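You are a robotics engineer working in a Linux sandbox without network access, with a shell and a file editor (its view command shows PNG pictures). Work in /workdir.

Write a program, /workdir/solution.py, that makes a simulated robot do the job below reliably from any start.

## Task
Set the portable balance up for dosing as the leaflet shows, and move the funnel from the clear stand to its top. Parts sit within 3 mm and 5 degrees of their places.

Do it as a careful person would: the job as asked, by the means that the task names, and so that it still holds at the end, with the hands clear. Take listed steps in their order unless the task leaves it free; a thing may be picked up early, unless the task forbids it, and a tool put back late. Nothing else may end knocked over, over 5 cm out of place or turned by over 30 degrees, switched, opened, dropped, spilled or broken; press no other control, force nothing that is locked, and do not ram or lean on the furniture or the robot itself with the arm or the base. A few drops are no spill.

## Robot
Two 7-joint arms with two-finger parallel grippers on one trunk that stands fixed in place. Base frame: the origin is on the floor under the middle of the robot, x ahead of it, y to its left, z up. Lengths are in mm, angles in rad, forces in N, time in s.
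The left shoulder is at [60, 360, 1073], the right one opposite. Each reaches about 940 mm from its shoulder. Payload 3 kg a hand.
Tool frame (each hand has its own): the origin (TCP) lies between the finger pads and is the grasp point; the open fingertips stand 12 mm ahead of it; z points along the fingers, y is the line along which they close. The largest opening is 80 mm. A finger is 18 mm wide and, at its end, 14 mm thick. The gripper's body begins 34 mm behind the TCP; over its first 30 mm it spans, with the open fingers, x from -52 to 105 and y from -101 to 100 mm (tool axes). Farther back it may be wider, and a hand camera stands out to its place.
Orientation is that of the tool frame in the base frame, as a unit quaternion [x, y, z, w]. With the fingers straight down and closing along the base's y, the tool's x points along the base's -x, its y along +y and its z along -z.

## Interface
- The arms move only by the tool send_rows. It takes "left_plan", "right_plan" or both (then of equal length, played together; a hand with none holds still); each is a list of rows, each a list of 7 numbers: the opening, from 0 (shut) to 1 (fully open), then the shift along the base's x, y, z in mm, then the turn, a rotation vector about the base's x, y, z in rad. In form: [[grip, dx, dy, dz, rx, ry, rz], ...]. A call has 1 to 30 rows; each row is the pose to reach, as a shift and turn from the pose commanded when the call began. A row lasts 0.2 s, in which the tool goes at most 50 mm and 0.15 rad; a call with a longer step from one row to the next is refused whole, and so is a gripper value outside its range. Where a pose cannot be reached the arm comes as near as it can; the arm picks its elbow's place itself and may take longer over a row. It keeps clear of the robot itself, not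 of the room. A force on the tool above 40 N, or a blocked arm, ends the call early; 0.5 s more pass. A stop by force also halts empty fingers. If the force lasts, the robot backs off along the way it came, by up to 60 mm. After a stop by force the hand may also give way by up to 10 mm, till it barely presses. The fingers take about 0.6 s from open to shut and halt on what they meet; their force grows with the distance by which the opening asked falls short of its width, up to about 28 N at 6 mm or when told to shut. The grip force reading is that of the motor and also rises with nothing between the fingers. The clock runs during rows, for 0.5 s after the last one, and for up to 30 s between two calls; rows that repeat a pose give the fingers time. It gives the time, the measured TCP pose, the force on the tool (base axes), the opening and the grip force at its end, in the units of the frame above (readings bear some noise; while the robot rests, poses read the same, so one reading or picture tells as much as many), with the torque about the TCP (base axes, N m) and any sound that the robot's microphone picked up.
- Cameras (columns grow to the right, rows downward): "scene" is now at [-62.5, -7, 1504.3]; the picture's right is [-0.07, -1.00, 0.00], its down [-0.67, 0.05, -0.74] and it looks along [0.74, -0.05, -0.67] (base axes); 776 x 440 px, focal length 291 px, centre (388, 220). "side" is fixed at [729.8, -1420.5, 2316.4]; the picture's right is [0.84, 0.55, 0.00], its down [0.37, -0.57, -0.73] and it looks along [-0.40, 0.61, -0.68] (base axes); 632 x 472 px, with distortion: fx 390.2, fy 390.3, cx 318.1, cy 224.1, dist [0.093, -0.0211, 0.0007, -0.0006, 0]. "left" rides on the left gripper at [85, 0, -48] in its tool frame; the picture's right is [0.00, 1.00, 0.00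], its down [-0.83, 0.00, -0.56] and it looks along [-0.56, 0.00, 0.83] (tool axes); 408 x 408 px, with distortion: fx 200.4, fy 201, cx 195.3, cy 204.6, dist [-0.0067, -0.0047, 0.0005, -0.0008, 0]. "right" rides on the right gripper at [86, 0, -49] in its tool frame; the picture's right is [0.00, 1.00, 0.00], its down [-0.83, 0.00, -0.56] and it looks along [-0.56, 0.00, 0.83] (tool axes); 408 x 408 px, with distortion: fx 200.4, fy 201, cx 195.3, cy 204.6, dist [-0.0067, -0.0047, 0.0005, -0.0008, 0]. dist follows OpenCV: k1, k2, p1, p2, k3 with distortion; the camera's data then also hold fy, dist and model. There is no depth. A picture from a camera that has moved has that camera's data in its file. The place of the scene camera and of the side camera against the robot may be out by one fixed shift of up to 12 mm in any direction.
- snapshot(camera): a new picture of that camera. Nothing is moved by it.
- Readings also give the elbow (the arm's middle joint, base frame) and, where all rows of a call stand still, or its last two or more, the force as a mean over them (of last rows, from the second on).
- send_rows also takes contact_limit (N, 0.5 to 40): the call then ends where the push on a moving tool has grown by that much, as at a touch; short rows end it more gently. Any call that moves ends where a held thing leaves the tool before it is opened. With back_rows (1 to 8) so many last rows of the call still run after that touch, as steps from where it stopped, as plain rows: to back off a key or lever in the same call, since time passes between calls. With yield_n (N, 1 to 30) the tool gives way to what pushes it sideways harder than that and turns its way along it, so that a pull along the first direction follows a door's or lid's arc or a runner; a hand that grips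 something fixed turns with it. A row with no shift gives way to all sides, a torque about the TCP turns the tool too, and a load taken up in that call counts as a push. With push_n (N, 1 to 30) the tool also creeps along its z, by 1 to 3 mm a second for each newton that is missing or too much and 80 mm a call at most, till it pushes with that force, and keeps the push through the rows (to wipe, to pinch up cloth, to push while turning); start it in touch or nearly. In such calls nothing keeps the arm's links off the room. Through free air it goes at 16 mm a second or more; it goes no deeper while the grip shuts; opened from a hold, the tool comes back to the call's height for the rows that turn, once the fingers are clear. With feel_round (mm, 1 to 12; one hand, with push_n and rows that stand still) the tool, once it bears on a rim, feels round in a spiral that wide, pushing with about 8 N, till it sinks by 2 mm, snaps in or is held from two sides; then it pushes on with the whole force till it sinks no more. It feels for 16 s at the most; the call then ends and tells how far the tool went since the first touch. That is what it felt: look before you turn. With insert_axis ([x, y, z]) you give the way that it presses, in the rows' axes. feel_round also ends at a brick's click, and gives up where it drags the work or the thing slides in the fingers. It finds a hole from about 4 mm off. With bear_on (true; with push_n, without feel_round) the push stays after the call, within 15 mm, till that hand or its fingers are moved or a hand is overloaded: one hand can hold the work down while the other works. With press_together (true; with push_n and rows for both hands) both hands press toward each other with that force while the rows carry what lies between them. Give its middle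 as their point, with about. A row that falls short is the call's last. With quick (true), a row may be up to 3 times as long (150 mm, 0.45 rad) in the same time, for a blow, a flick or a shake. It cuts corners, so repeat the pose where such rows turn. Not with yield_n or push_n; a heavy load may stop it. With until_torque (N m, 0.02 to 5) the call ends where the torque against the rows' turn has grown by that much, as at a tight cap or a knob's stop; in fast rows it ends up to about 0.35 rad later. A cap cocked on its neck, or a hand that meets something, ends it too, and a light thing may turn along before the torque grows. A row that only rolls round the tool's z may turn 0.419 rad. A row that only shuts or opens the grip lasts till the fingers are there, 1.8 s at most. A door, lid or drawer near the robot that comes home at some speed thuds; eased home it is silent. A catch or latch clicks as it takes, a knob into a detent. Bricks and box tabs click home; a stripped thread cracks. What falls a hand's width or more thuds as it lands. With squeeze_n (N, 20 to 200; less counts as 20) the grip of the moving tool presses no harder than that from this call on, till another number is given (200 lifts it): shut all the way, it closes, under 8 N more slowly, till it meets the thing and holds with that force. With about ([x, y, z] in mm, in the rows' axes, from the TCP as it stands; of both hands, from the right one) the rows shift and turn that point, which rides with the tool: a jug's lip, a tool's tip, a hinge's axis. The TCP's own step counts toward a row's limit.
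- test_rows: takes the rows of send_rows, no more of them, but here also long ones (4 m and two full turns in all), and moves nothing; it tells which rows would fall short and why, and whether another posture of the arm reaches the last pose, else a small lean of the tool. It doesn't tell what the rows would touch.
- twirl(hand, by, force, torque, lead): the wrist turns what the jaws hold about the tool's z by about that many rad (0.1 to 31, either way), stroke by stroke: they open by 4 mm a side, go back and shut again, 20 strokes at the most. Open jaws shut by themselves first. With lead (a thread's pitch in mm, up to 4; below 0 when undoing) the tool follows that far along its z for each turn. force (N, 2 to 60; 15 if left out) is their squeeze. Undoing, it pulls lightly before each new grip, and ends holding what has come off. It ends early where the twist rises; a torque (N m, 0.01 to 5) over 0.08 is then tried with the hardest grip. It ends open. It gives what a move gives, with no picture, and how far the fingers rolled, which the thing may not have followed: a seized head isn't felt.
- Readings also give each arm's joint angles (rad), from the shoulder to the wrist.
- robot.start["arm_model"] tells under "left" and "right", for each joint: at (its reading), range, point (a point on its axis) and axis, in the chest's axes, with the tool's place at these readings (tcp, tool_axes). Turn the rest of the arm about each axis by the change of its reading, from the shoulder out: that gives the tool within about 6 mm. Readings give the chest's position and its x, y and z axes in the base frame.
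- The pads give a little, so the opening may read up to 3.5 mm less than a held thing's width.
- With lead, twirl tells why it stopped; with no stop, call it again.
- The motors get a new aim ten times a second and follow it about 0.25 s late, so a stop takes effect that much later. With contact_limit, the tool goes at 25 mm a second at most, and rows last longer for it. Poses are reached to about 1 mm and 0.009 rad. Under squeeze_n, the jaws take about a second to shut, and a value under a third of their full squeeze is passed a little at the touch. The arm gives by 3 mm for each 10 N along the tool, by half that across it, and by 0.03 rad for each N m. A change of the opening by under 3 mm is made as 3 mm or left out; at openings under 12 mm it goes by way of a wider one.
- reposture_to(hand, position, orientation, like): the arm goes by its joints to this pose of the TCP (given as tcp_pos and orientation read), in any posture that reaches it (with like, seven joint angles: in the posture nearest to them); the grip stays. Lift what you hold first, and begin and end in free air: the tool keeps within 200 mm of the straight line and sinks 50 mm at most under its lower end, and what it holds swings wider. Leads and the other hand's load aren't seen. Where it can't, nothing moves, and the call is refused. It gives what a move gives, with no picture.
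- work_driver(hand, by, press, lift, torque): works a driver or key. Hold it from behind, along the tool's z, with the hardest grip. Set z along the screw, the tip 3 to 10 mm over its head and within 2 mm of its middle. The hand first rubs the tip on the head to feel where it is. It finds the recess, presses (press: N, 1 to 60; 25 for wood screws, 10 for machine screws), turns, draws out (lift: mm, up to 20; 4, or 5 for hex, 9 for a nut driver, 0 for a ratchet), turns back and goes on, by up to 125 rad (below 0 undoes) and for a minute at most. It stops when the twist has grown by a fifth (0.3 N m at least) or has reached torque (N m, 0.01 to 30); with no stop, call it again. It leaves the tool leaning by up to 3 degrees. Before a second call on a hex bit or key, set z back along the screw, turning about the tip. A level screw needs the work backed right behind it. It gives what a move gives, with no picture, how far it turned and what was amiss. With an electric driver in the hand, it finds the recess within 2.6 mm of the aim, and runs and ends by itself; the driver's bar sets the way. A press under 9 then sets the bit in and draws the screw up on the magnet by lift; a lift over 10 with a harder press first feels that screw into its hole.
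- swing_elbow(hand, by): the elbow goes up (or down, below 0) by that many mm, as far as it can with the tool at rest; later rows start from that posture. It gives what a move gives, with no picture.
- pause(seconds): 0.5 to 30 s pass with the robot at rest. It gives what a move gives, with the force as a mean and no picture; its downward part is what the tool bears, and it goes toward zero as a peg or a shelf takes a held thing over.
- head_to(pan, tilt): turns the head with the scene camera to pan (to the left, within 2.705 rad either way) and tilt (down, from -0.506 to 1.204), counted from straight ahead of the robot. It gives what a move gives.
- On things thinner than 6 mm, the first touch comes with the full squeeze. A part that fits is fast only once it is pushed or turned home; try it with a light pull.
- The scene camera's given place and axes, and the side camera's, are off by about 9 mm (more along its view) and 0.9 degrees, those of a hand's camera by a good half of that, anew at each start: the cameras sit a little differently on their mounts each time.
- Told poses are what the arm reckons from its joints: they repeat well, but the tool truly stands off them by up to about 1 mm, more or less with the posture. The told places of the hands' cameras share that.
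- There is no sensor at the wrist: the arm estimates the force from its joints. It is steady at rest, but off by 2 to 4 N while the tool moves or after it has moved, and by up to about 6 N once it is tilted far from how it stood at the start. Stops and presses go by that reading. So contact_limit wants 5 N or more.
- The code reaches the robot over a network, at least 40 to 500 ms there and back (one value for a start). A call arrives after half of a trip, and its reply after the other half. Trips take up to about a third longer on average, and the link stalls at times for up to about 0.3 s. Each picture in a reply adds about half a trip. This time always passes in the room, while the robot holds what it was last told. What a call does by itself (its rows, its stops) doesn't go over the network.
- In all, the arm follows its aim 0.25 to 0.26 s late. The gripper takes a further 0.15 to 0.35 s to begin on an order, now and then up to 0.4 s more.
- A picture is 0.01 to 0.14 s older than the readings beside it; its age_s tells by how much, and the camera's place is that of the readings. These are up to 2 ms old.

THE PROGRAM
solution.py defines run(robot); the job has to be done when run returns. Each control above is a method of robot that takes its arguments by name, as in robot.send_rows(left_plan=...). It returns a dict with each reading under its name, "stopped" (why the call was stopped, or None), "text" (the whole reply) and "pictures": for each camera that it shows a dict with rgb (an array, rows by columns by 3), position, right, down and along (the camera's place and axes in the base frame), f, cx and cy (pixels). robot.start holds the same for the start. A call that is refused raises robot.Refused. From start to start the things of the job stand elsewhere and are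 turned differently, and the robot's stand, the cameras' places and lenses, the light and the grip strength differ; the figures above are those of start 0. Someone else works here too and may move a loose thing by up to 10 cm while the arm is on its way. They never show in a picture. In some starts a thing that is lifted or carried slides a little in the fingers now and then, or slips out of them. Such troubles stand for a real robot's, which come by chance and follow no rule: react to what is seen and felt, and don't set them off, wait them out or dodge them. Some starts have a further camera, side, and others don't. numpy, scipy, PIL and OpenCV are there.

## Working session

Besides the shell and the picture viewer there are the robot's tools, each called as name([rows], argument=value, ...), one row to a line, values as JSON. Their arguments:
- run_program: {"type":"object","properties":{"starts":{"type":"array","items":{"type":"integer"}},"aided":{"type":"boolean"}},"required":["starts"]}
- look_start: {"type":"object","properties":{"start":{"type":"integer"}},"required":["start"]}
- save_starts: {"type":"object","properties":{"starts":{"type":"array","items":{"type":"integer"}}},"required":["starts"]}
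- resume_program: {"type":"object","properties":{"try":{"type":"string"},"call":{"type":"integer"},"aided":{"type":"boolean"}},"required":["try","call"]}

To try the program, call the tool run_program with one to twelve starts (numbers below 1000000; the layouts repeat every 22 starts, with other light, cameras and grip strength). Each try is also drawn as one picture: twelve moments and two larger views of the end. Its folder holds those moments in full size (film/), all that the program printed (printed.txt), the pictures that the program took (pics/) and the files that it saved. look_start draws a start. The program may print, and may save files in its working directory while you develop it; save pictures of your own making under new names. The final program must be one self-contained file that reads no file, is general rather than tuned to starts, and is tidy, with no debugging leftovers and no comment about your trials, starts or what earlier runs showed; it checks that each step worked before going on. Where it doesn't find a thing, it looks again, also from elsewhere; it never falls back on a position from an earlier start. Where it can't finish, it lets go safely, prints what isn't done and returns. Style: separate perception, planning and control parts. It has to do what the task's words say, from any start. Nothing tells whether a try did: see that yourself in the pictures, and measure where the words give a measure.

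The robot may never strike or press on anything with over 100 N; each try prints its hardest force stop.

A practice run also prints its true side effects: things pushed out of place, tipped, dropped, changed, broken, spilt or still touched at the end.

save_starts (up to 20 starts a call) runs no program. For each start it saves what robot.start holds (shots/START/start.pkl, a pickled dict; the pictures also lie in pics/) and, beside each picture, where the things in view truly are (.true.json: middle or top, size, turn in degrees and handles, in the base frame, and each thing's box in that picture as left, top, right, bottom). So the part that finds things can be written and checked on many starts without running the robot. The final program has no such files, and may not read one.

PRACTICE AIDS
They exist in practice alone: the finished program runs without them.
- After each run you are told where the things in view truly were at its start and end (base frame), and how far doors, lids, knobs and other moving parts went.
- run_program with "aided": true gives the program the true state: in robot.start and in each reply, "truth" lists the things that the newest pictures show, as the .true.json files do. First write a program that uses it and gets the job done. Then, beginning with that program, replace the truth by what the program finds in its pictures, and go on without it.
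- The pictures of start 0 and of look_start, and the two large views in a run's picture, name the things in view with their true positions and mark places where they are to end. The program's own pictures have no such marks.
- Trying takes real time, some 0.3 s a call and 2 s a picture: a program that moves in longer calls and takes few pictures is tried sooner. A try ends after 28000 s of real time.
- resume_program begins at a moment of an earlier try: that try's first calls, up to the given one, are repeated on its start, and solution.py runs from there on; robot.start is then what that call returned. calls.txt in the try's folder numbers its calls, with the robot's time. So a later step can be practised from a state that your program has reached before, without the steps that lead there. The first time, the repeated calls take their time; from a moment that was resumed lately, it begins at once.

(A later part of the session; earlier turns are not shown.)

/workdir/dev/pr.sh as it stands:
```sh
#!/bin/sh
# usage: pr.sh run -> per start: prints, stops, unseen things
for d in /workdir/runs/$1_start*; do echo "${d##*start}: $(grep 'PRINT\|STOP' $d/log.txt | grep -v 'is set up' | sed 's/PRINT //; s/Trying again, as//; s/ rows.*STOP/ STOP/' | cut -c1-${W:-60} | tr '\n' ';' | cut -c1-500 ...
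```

run_program(starts=[5500,5501,5502,5503,5514,5516,5517,5518,5520,5521,5508,5505])

```text
start 5500: the program ran to its end; ended at 591 s after 389 calls; force stops 0; side effects: none; picture: runs/064_start5500/film.png
truly, at the start (base frame, mm): black vial pan middle [618.0, -159.0, 738.0], turned -79.0 degrees; dosing vial middle [679.0, -326.0, 753.0], turned -109.0 degrees; glass pane middle [722.0, 281.0, 782.0], turned -3.0 degrees; glass pane middle [720.0, 241.0, 782.0], turned -3.0 degrees; glass pane middle [718.0, 201.0, 782.0], turned -3.0 degrees; glass pane middle [716.0, 161.0, 782.0], turned -3.0 degrees; shield lid middle [864.0, 125.0, 740.0], turned -85.0 degrees; black funnel cup middle [843.0, -266.0, 810.0], turned -74.0 degrees; powder funnel middle [862.0, -334.0, 795.0], turned -74.0 degrees; pane rack middle [719.0, 221.0, 739.0], turned -93.0 degrees; portable balance middle [780.0, -50.0, 798.0], turned -90.0 degrees
truly, at the end (base frame, mm): black vial pan middle [768.0, -45.0, 787.0], turned -65.0 degrees; dosing vial middle [767.0, -45.0, 816.0], turned -102.0 degrees; glass pane middle [755.0, 10.0, 820.0], turned 13.0 degrees; glass pane middle [713.0, -58.0, 820.0], turned -77.0 degrees; glass pane middle [781.0, -101.0, 820.0], turned 13.0 degrees; glass pane middle [823.0, -32.0, 820.0], turned -77.0 degrees; shield lid middle [768.0, -45.0, 880.0], turned -77.0 degrees; black funnel cup middle [768.0, -45.0, 896.0], turned -55.0 degrees; powder funnel middle [768.0, -45.0, 894.0], turned -77.0 degrees; pane rack middle [719.0, 219.0, 739.0], turned -93.0 degrees; clear stand middle [853.0, -300.0, 767.0], turned -74.0 degrees

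start 5501: the program ran to its end; ended at 637 s after 375 calls; force stops 0; side effects: none; picture: runs/064_start5501/film.png
truly, at the start (base frame, mm): black vial pan middle [615.0, -124.0, 738.0], turned -93.0 degrees; dosing vial middle [635.0, -288.0, 753.0], turned -88.0 degrees; glass pane middle [684.0, 238.0, 782.0], turned 15.0 degrees; glass pane middle [695.0, 199.0, 782.0], turned 15.0 degrees; glass pane middle [705.0, 160.0, 782.0], turned 15.0 degrees; glass pane middle [716.0, 122.0, 782.0], turned 15.0 degrees; shield lid middle [879.0, 203.0, 740.0], turned -91.0 degrees; black funnel cup middle [871.0, -245.0, 810.0], turned -120.0 degrees; powder funnel middle [835.0, -306.0, 795.0], turned -120.0 degrees; pane rack middle [700.0, 180.0, 739.0], turned -75.0 degrees; portable balance middle [780.0, -50.0, 798.0], turned -90.0 degrees
truly, at the end (base frame, mm): black vial pan middle [780.0, -27.0, 787.0], turned -77.0 degrees; dosing vial middle [780.0, -27.0, 816.0], turned -73.0 degrees; glass pane middle [725.0, -41.0, 820.0], turned -75.0 degrees; glass pane middle [796.0, -82.0, 820.0], turned 15.0 degrees; glass pane middle [835.0, -11.0, 820.0], turned -75.0 degrees; glass pane middle [766.0, 29.0, 820.0], turned -165.0 degrees; shield lid middle [780.0, -26.0, 880.0], turned -75.0 degrees; black funnel cup middle [779.0, -26.0, 896.0], turned -135.0 degrees; powder funnel middle [779.0, -26.0, 894.0], turned -120.0 degrees; pane rack middle [699.0, 182.0, 739.0], turned -75.0 degrees; clear stand middle [852.0, -279.0, 767.0], turned -121.0 degrees

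start 5502: the program ran to its end; ended at 597 s after 372 calls; force stops 0; side effects: none; picture: runs/064_start5502/film.png
truly, at the start (base frame, mm): black vial pan middle [733.0, -240.0, 738.0], turned -108.0 degrees; dosing vial middle [735.0, -334.0, 753.0], turned -81.0 degrees; glass pane middle [737.0, 205.0, 782.0], turned -14.0 degrees; glass pane middle [728.0, 167.0, 782.0], turned -14.0 degrees; glass pane middle [719.0, 128.0, 782.0], turned -14.0 degrees; glass pane middle [709.0, 89.0, 782.0], turned -14.0 degrees; shield lid middle [909.0, 225.0, 740.0], turned -84.0 degrees; black funnel cup middle [842.0, -305.0, 810.0], turned -71.0 degrees; powder funnel middle [865.0, -371.0, 795.0], turned -71.0 degrees; yellow dish middle [650.0, 930.0, 736.0], turned -90.0 degrees
truly, at the end (base frame, mm): black vial pan middle [774.0, -30.0, 787.0], turned -69.0 degrees; dosing vial middle [775.0, -30.0, 816.0], turned -72.0 degrees; glass pane middle [758.0, 24.0, 820.0], turned 16.0 degrees; glass pane middle [719.0, -46.0, 820.0], turned -74.0 degrees; glass pane middle [790.0, -85.0, 820.0], turned 16.0 degrees; glass pane middle [829.0, -15.0, 820.0], turned -74.0 degrees; shield lid middle [774.0, -31.0, 880.0], turned -74.0 degrees; black funnel cup middle [774.0, -31.0, 896.0], turned -55.0 degrees; powder funnel middle [774.0, -31.0, 894.0], turned -70.0 degrees; pane rack middle [723.0, 147.0, 739.0], turned -104.0 degrees; clear stand middle [854.0, -340.0, 767.0], turned -71.0 degrees

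start 5503: the program ran to its end; ended at 574 s after 375 calls; force stops 0; side effects: none; picture: runs/064_start5503/film.png
truly, at the start (base frame, mm): black vial pan middle [716.0, -259.0, 738.0], turned -91.0 degrees; dosing vial middle [661.0, -342.0, 753.0], turned -124.0 degrees; glass pane middle [626.0, 237.0, 782.0], turned 5.0 degrees; glass pane middle [629.0, 197.0, 782.0], turned 5.0 degrees; glass pane middle [633.0, 157.0, 782.0], turned 5.0 degrees; glass pane middle [636.0, 117.0, 782.0], turned 5.0 degrees; shield lid middle [834.0, 223.0, 740.0], turned -53.0 degrees; black funnel cup middle [858.0, -306.0, 810.0], turned -122.0 degrees; powder funnel middle [821.0, -366.0, 795.0], turned -122.0 degrees; clear stand middle [839.0, -337.0, 767.0], turned -122.0 degrees; pane rack middle [631.0, 177.0, 739.0], turned -85.0 degrees; portable balance middle [780.0, -50.0, 798.0], turned -90.0 degrees
truly, at the end (base frame, mm): black vial pan middle [779.0, -26.0, 787.0], turned -76.0 degrees; dosing vial middle [779.0, -26.0, 816.0], turned -108.0 degrees; glass pane middle [764.0, 28.0, 820.0], turned 16.0 degrees; glass pane middle [725.0, -42.0, 820.0], turned -74.0 degrees; glass pane middle [794.0, -81.0, 820.0], turned 16.0 degrees; glass pane middle [835.0, -11.0, 820.0], turned -74.0 degrees; shield lid middle [780.0, -27.0, 880.0], turned -74.0 degrees; black funnel cup middle [780.0, -26.0, 896.0], turned -129.0 degrees; powder funnel middle [780.0, -26.0, 894.0], turned -121.0 degrees; pane rack middle [631.0, 176.0, 739.0], turned -86.0 degrees; clear stand middle [839.0, -334.0, 767.0], turned -122.0 degrees

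start 5514: the program ran to its end; ended at 574 s after 379 calls; force stops 0; side effects: none; picture: runs/064_start5514/film.png
truly, at the start (base frame, mm): black vial pan middle [638.0, -193.0, 738.0], turned -80.0 degrees; dosing vial middle [728.0, -256.0, 753.0], turned -78.0 degrees; glass pane middle [713.0, 247.0, 782.0], turned -27.0 degrees; glass pane middle [695.0, 212.0, 782.0], turned -27.0 degrees; glass pane middle [677.0, 176.0, 782.0], turned -27.0 degrees; glass pane middle [659.0, 140.0, 782.0], turned -27.0 degrees; shield lid middle [905.0, 189.0, 740.0], turned -114.0 degrees; black funnel cup middle [822.0, -272.0, 810.0], turned -97.0 degrees; powder funnel middle [813.0, -341.0, 795.0], turned -97.0 degrees; pane rack middle [686.0, 194.0, 739.0], turned -117.0 degrees; clear stand middle [817.0, -307.0, 767.0], turned -97.0 degrees; portable balance middle [780.0, -50.0, 798.0], turned -90.0 degrees
truly, at the end (base frame, mm): black vial pan middle [770.0, -36.0, 787.0], turned -74.0 degrees; dosing vial middle [770.0, -36.0, 816.0], turned -63.0 degrees; glass pane middle [757.0, 19.0, 820.0], turned 14.0 degrees; glass pane middle [714.0, -50.0, 820.0], turned -77.0 degrees; glass pane middle [825.0, -23.0, 820.0], turned -76.0 degrees; glass pane middle [783.0, -92.0, 820.0], turned 14.0 degrees; shield lid middle [770.0, -36.0, 880.0], turned -76.0 degrees; black funnel cup middle [771.0, -36.0, 896.0], turned -128.0 degrees; powder funnel middle [771.0, -36.0, 894.0], turned -98.0 degrees; pane rack middle [685.0, 191.0, 739.0], turned -117.0 degrees; clear stand middle [817.0, -305.0, 767.0], turned -97.0 degrees

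start 5516: the program ran to its end; ended at 658 s after 363 calls; force stops 0; side effects: none; picture: runs/064_start5516/film.png
truly, at the start (base frame, mm): black vial pan middle [629.0, -176.0, 738.0], turned -97.0 degrees; dosing vial middle [620.0, -261.0, 753.0], turned -90.0 degrees; glass pane middle [678.0, 197.0, 782.0], turned -24.0 degrees; glass pane middle [661.0, 160.0, 782.0], turned -24.0 degrees; glass pane middle [645.0, 124.0, 782.0], turned -24.0 degrees; glass pane middle [629.0, 87.0, 782.0], turned -24.0 degrees; shield lid middle [821.0, 170.0, 740.0], turned -94.0 degrees; black funnel cup middle [834.0, -261.0, 810.0], turned -69.0 degrees; powder funnel middle [858.0, -327.0, 795.0], turned -69.0 degrees; clear stand middle [846.0, -295.0, 767.0], turned -69.0 degrees; pane rack middle [653.0, 142.0, 739.0], turned -114.0 degrees; portable balance middle [780.0, -50.0, 798.0], turned -90.0 degrees
truly, at the end (base frame, mm): black vial pan middle [771.0, -36.0, 787.0], turned -113.0 degrees; dosing vial middle [771.0, -36.0, 816.0], turned -82.0 degrees; glass pane middle [757.0, 20.0, 820.0], turned 14.0 degrees; glass pane middle [716.0, -50.0, 820.0], turned -76.0 degrees; glass pane middle [785.0, -91.0, 820.0], turned 14.0 degrees; glass pane middle [826.0, -22.0, 820.0], turned -76.0 degrees; shield lid middle [771.0, -35.0, 880.0], turned -76.0 degrees; black funnel cup middle [772.0, -35.0, 896.0], turned -57.0 degrees; powder funnel middle [772.0, -35.0, 894.0], turned -70.0 degrees; pane rack middle [653.0, 141.0, 739.0], turned -114.0 degrees; clear stand middle [846.0, -293.0, 767.0], turned -70.0 degrees

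start 5517: the program ran to its end; ended at 597 s after 389 calls; force stops 0; side effects: none; picture: runs/064_start5517/film.png
truly, at the start (base frame, mm): black vial pan middle [712.0, -220.0, 738.0], turned -103.0 degrees; dosing vial middle [633.0, -251.0, 753.0], turned -116.0 degrees; glass pane middle [677.0, 191.0, 782.0], turned 7.0 degrees; glass pane middle [683.0, 152.0, 782.0], turned 7.0 degrees; glass pane middle [688.0, 112.0, 782.0], turned 7.0 degrees; glass pane middle [693.0, 72.0, 782.0], turned 7.0 degrees; shield lid middle [907.0, 208.0, 740.0], turned -104.0 degrees; black funnel cup middle [858.0, -241.0, 810.0], turned -100.0 degrees; powder funnel middle [846.0, -310.0, 795.0], turned -100.0 degrees; pane rack middle [685.0, 132.0, 739.0], turned -83.0 degrees; clear stand middle [852.0, -276.0, 767.0], turned -100.0 degrees; portable balance middle [780.0, -50.0, 798.0], turned -90.0 degrees
truly, at the end (base frame, mm): black vial pan middle [779.0, -26.0, 787.0], turned 92.0 degrees; dosing vial middle [779.0, -26.0, 816.0], turned -108.0 degrees; glass pane middle [763.0, 29.0, 820.0], turned 15.0 degrees; glass pane middle [724.0, -41.0, 820.0], turned -74.0 degrees; glass pane middle [794.0, -81.0, 820.0], turned 15.0 degrees; glass pane middle [834.0, -11.0, 820.0], turned -75.0 degrees; shield lid middle [779.0, -26.0, 880.0], turned -75.0 degrees; black funnel cup middle [778.0, -26.0, 896.0], turned -129.0 degrees; powder funnel middle [778.0, -26.0, 894.0], turned -99.0 degrees; pane rack middle [685.0, 130.0, 739.0], turned -83.0 degrees; clear stand middle [852.0, -277.0, 767.0], turned -100.0 degrees

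start 5518: the program ran to its end; ended at 566 s after 368 calls; force stops 0; side effects: none; picture: runs/064_start5518/film.png
truly, at the start (base frame, mm): black vial pan middle [712.0, -219.0, 738.0], turned -120.0 degrees; dosing vial middle [689.0, -374.0, 753.0], turned -126.0 degrees; glass pane middle [699.0, 234.0, 782.0], turned -23.0 degrees; glass pane middle [684.0, 197.0, 782.0], turned -23.0 degrees; glass pane middle [668.0, 160.0, 782.0], turned -23.0 degrees; glass pane middle [652.0, 124.0, 782.0], turned -23.0 degrees; shield lid middle [914.0, 205.0, 740.0], turned -119.0 degrees; black funnel cup middle [841.0, -254.0, 810.0], turned -110.0 degrees; powder funnel middle [817.0, -319.0, 795.0], turned -110.0 degrees; pane rack middle [676.0, 179.0, 739.0], turned -113.0 degrees; clear stand middle [829.0, -287.0, 767.0], turned -110.0 degrees; portable balance middle [780.0, -50.0, 798.0], turned -90.0 degrees
truly, at the end (base frame, mm): black vial pan middle [770.0, -35.0, 787.0], turned -120.0 degrees; dosing vial middle [770.0, -35.0, 816.0], turned -119.0 degrees; glass pane middle [826.0, -21.0, 820.0], turned -76.0 degrees; glass pane middle [756.0, 20.0, 820.0], turned 14.0 degrees; glass pane middle [715.0, -50.0, 820.0], turned -76.0 degrees; glass pane middle [785.0, -91.0, 820.0], turned 15.0 degrees; shield lid middle [770.0, -35.0, 880.0], turned -76.0 degrees; black funnel cup middle [770.0, -35.0, 896.0], turned -133.0 degrees; powder funnel middle [770.0, -35.0, 894.0], turned -102.0 degrees; pane rack middle [675.0, 177.0, 739.0], turned -113.0 degrees; clear stand middle [829.0, -284.0, 767.0], turned -110.0 degrees

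start 5520: the program ran to its end; ended at 587 s after 357 calls; force stops 0; side effects: none; picture: runs/064_start5520/film.png
truly, at the start (base frame, mm): black vial pan middle [757.0, -271.0, 738.0], turned -88.0 degrees; dosing vial middle [776.0, -332.0, 753.0], turned -115.0 degrees; glass pane middle [649.0, 215.0, 782.0], turned -4.0 degrees; glass pane middle [646.0, 175.0, 782.0], turned -4.0 degrees; glass pane middle [643.0, 135.0, 782.0], turned -4.0 degrees; glass pane middle [641.0, 95.0, 782.0], turned -4.0 degrees; shield lid middle [801.0, 125.0, 740.0], turned -86.0 degrees; black funnel cup middle [945.0, -205.0, 810.0], turned -126.0 degrees; powder funnel middle [903.0, -262.0, 795.0], turned -126.0 degrees; pane rack middle [645.0, 155.0, 739.0], turned -94.0 degrees; portable balance middle [780.0, -50.0, 798.0], turned -90.0 degrees; clear stand middle [923.0, -234.0, 767.0], turned -126.0 degrees
truly, at the end (base frame, mm): black vial pan middle [768.0, -48.0, 787.0], turned -59.0 degrees; dosing vial middle [767.0, -48.0, 816.0], turned -109.0 degrees; glass pane middle [754.0, 6.0, 820.0], turned 14.0 degrees; glass pane middle [712.0, -63.0, 820.0], turned -76.0 degrees; glass pane middle [781.0, -104.0, 820.0], turned 14.0 degrees; glass pane middle [823.0, -35.0, 820.0], turned -76.0 degrees; shield lid middle [768.0, -49.0, 880.0], turned -76.0 degrees; black funnel cup middle [768.0, -48.0, 896.0], turned -147.0 degrees; powder funnel middle [768.0, -48.0, 894.0], turned -127.0 degrees; pane rack middle [645.0, 154.0, 739.0], turned -94.0 degrees

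start 5521: the program ran to its end; ended at 712 s after 389 calls; force stops 0; side effects: none; picture: runs/064_start5521/film.png
truly, at the start (base frame, mm): black vial pan middle [607.0, -105.0, 738.0], turned -106.0 degrees; dosing vial middle [604.0, -284.0, 753.0], turned -94.0 degrees; glass pane middle [691.0, 292.0, 782.0], turned 15.0 degrees; glass pane middle [701.0, 253.0, 782.0], turned 15.0 degrees; glass pane middle [711.0, 215.0, 782.0], turned 15.0 degrees; glass pane middle [722.0, 176.0, 782.0], turned 15.0 degrees; shield lid middle [932.0, 215.0, 740.0], turned -99.0 degrees; black funnel cup middle [822.0, -199.0, 810.0], turned -94.0 degrees; powder funnel middle [817.0, -269.0, 795.0], turned -94.0 degrees; clear stand middle [819.0, -235.0, 767.0], turned -94.0 degrees; portable balance middle [780.0, -50.0, 798.0], turned -90.0 degrees; pane rack middle [706.0, 234.0, 739.0], turned -75.0 degrees
truly, at the end (base frame, mm): black vial pan middle [779.0, -25.0, 787.0], turned -89.0 degrees; dosing vial middle [780.0, -26.0, 816.0], turned -78.0 degrees; glass pane middle [764.0, 30.0, 820.0], turned 16.0 degrees; glass pane middle [725.0, -40.0, 820.0], turned -74.0 degrees; glass pane middle [795.0, -80.0, 820.0], turned 16.0 degrees; glass pane middle [835.0, -9.0, 820.0], turned -74.0 degrees; shield lid middle [779.0, -26.0, 880.0], turned -74.0 degrees; black funnel cup middle [779.0, -26.0, 896.0], turned -123.0 degrees; powder funnel middle [779.0, -26.0, 894.0], turned -94.0 degrees; pane rack middle [706.0, 235.0, 739.0], turned -75.0 degrees; clear stand middle [820.0, -237.0, 767.0], turned -95.0 degrees

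start 5508: the program ran to its end; ended at 711 s after 417 calls; force stops 0; side effects: none; picture: runs/064_start5508/film.png
truly, at the start (base frame, mm): black vial pan middle [848.0, -215.0, 738.0], turned -114.0 degrees; dosing vial middle [622.0, -266.0, 753.0], turned -67.0 degrees; glass pane middle [641.0, 247.0, 782.0], turned 32.0 degrees; glass pane middle [663.0, 213.0, 782.0], turned 32.0 degrees; glass pane middle [684.0, 179.0, 782.0], turned 32.0 degrees; glass pane middle [705.0, 146.0, 782.0], turned 32.0 degrees; shield lid middle [926.0, 175.0, 740.0], turned -100.0 degrees; black funnel cup middle [811.0, -315.0, 810.0], turned -98.0 degrees; powder funnel middle [801.0, -385.0, 795.0], turned -98.0 degrees; pane rack middle [673.0, 196.0, 739.0], turned -58.0 degrees; clear stand middle [806.0, -351.0, 767.0], turned -98.0 degrees; portable balance middle [780.0, -50.0, 798.0], turned -90.0 degrees
truly, at the end (base frame, mm): black vial pan middle [777.0, -24.0, 787.0], turned 124.0 degrees; dosing vial middle [777.0, -24.0, 816.0], turned -56.0 degrees; glass pane middle [761.0, 30.0, 820.0], turned 16.0 degrees; glass pane middle [722.0, -40.0, 820.0], turned -74.0 degrees; glass pane middle [832.0, -9.0, 820.0], turned -74.0 degrees; glass pane middle [792.0, -80.0, 820.0], turned -164.0 degrees; shield lid middle [777.0, -25.0, 880.0], turned -74.0 degrees; black funnel cup middle [777.0, -25.0, 896.0], turned -154.0 degrees; powder funnel middle [777.0, -25.0, 894.0], turned -99.0 degrees; pane rack middle [675.0, 193.0, 739.0], turned -58.0 degrees; clear stand middle [806.0, -350.0, 767.0], turned -98.0 degrees

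start 5505: the program ran to its end; ended at 603 s after 360 calls; force stops 0; side effects: none; picture: runs/064_start5505/film.png
truly, at the start (base frame, mm): black vial pan middle [681.0, -188.0, 738.0], turned -100.0 degrees; dosing vial middle [614.0, -249.0, 753.0], turned -99.0 degrees; glass pane middle [684.0, 205.0, 782.0], turned -22.0 degrees; glass pane middle [669.0, 168.0, 782.0], turned -22.0 degrees; glass pane middle [654.0, 131.0, 782.0], turned -22.0 degrees; glass pane middle [638.0, 94.0, 782.0], turned -22.0 degrees; shield lid middle [892.0, 211.0, 740.0], turned -116.0 degrees; black funnel cup middle [827.0, -277.0, 810.0], turned -61.0 degrees; powder funnel middle [861.0, -338.0, 795.0], turned -61.0 degrees; pane rack middle [661.0, 150.0, 739.0], turned -112.0 degrees; clear stand middle [845.0, -308.0, 767.0], turned -61.0 degrees
truly, at the end (base frame, mm): black vial pan middle [781.0, -26.0, 787.0], turned -85.0 degrees; dosing vial middle [781.0, -26.0, 816.0], turned -84.0 degrees; glass pane middle [766.0, 29.0, 820.0], turned 16.0 degrees; glass pane middle [726.0, -41.0, 820.0], turned -74.0 degrees; glass pane middle [797.0, -80.0, 820.0], turned 16.0 degrees; glass pane middle [836.0, -10.0, 820.0], turned -74.0 degrees; shield lid middle [781.0, -25.0, 880.0], turned -164.0 degrees; black funnel cup middle [781.0, -24.0, 896.0], turned -53.0 degrees; powder funnel middle [781.0, -24.0, 894.0], turned -61.0 degrees; pane rack middle [662.0, 152.0, 739.0], turned -112.0 degrees; clear stand middle [845.0, -309.0, 767.0], turned -61.0 degrees
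```

```bash
cd /workdir && dev/pr.sh 064 | head -120; cat dev/build.sh; ls src; wc -l src/*
```

```text
5500: 
5501: 
5502: 
5503: 
5505: 
5508: 332    STOP stopped in row 7 (right hand): the held thing le;332  the cup slipped out of the fingers.;
5514: 
5516: 
5517: 
5518: 
5520: 
5521: 
#!/bin/sh
# usage: build.sh [extra dev files...]  -> solution.py
cd /workdir && python3 - "$@" <<'PY'
import sys,glob,re
parts=[open(f).read().strip('\n') for f in sorted(glob.glob('src/*.py'))+sys.argv[1:]]
open('solution.py','w').write(re.sub(r'\n{4,}','\n\n\n','\n\n\n'.join(parts))+'\n')
PY
python3 -m py_compile solution.py
a_geometry.py
b_shapes_core.py
c_shapes.py
d_perception_core.py
e_fit.py
e_scene.py
f_planning_core.py
f_planning_more.py
g_control.py
h_job.py
   144 src/a_geometry.py
   117 src/b_shapes_core.py
   157 src/c_shapes.py
   182 src/d_perception_core.py
   224 src/e_fit.py
   227 src/e_scene.py
    96 src/f_planning_core.py
   396 src/f_planning_more.py
   106 src/g_control.py
   425 src/h_job.py
  2074 total
```

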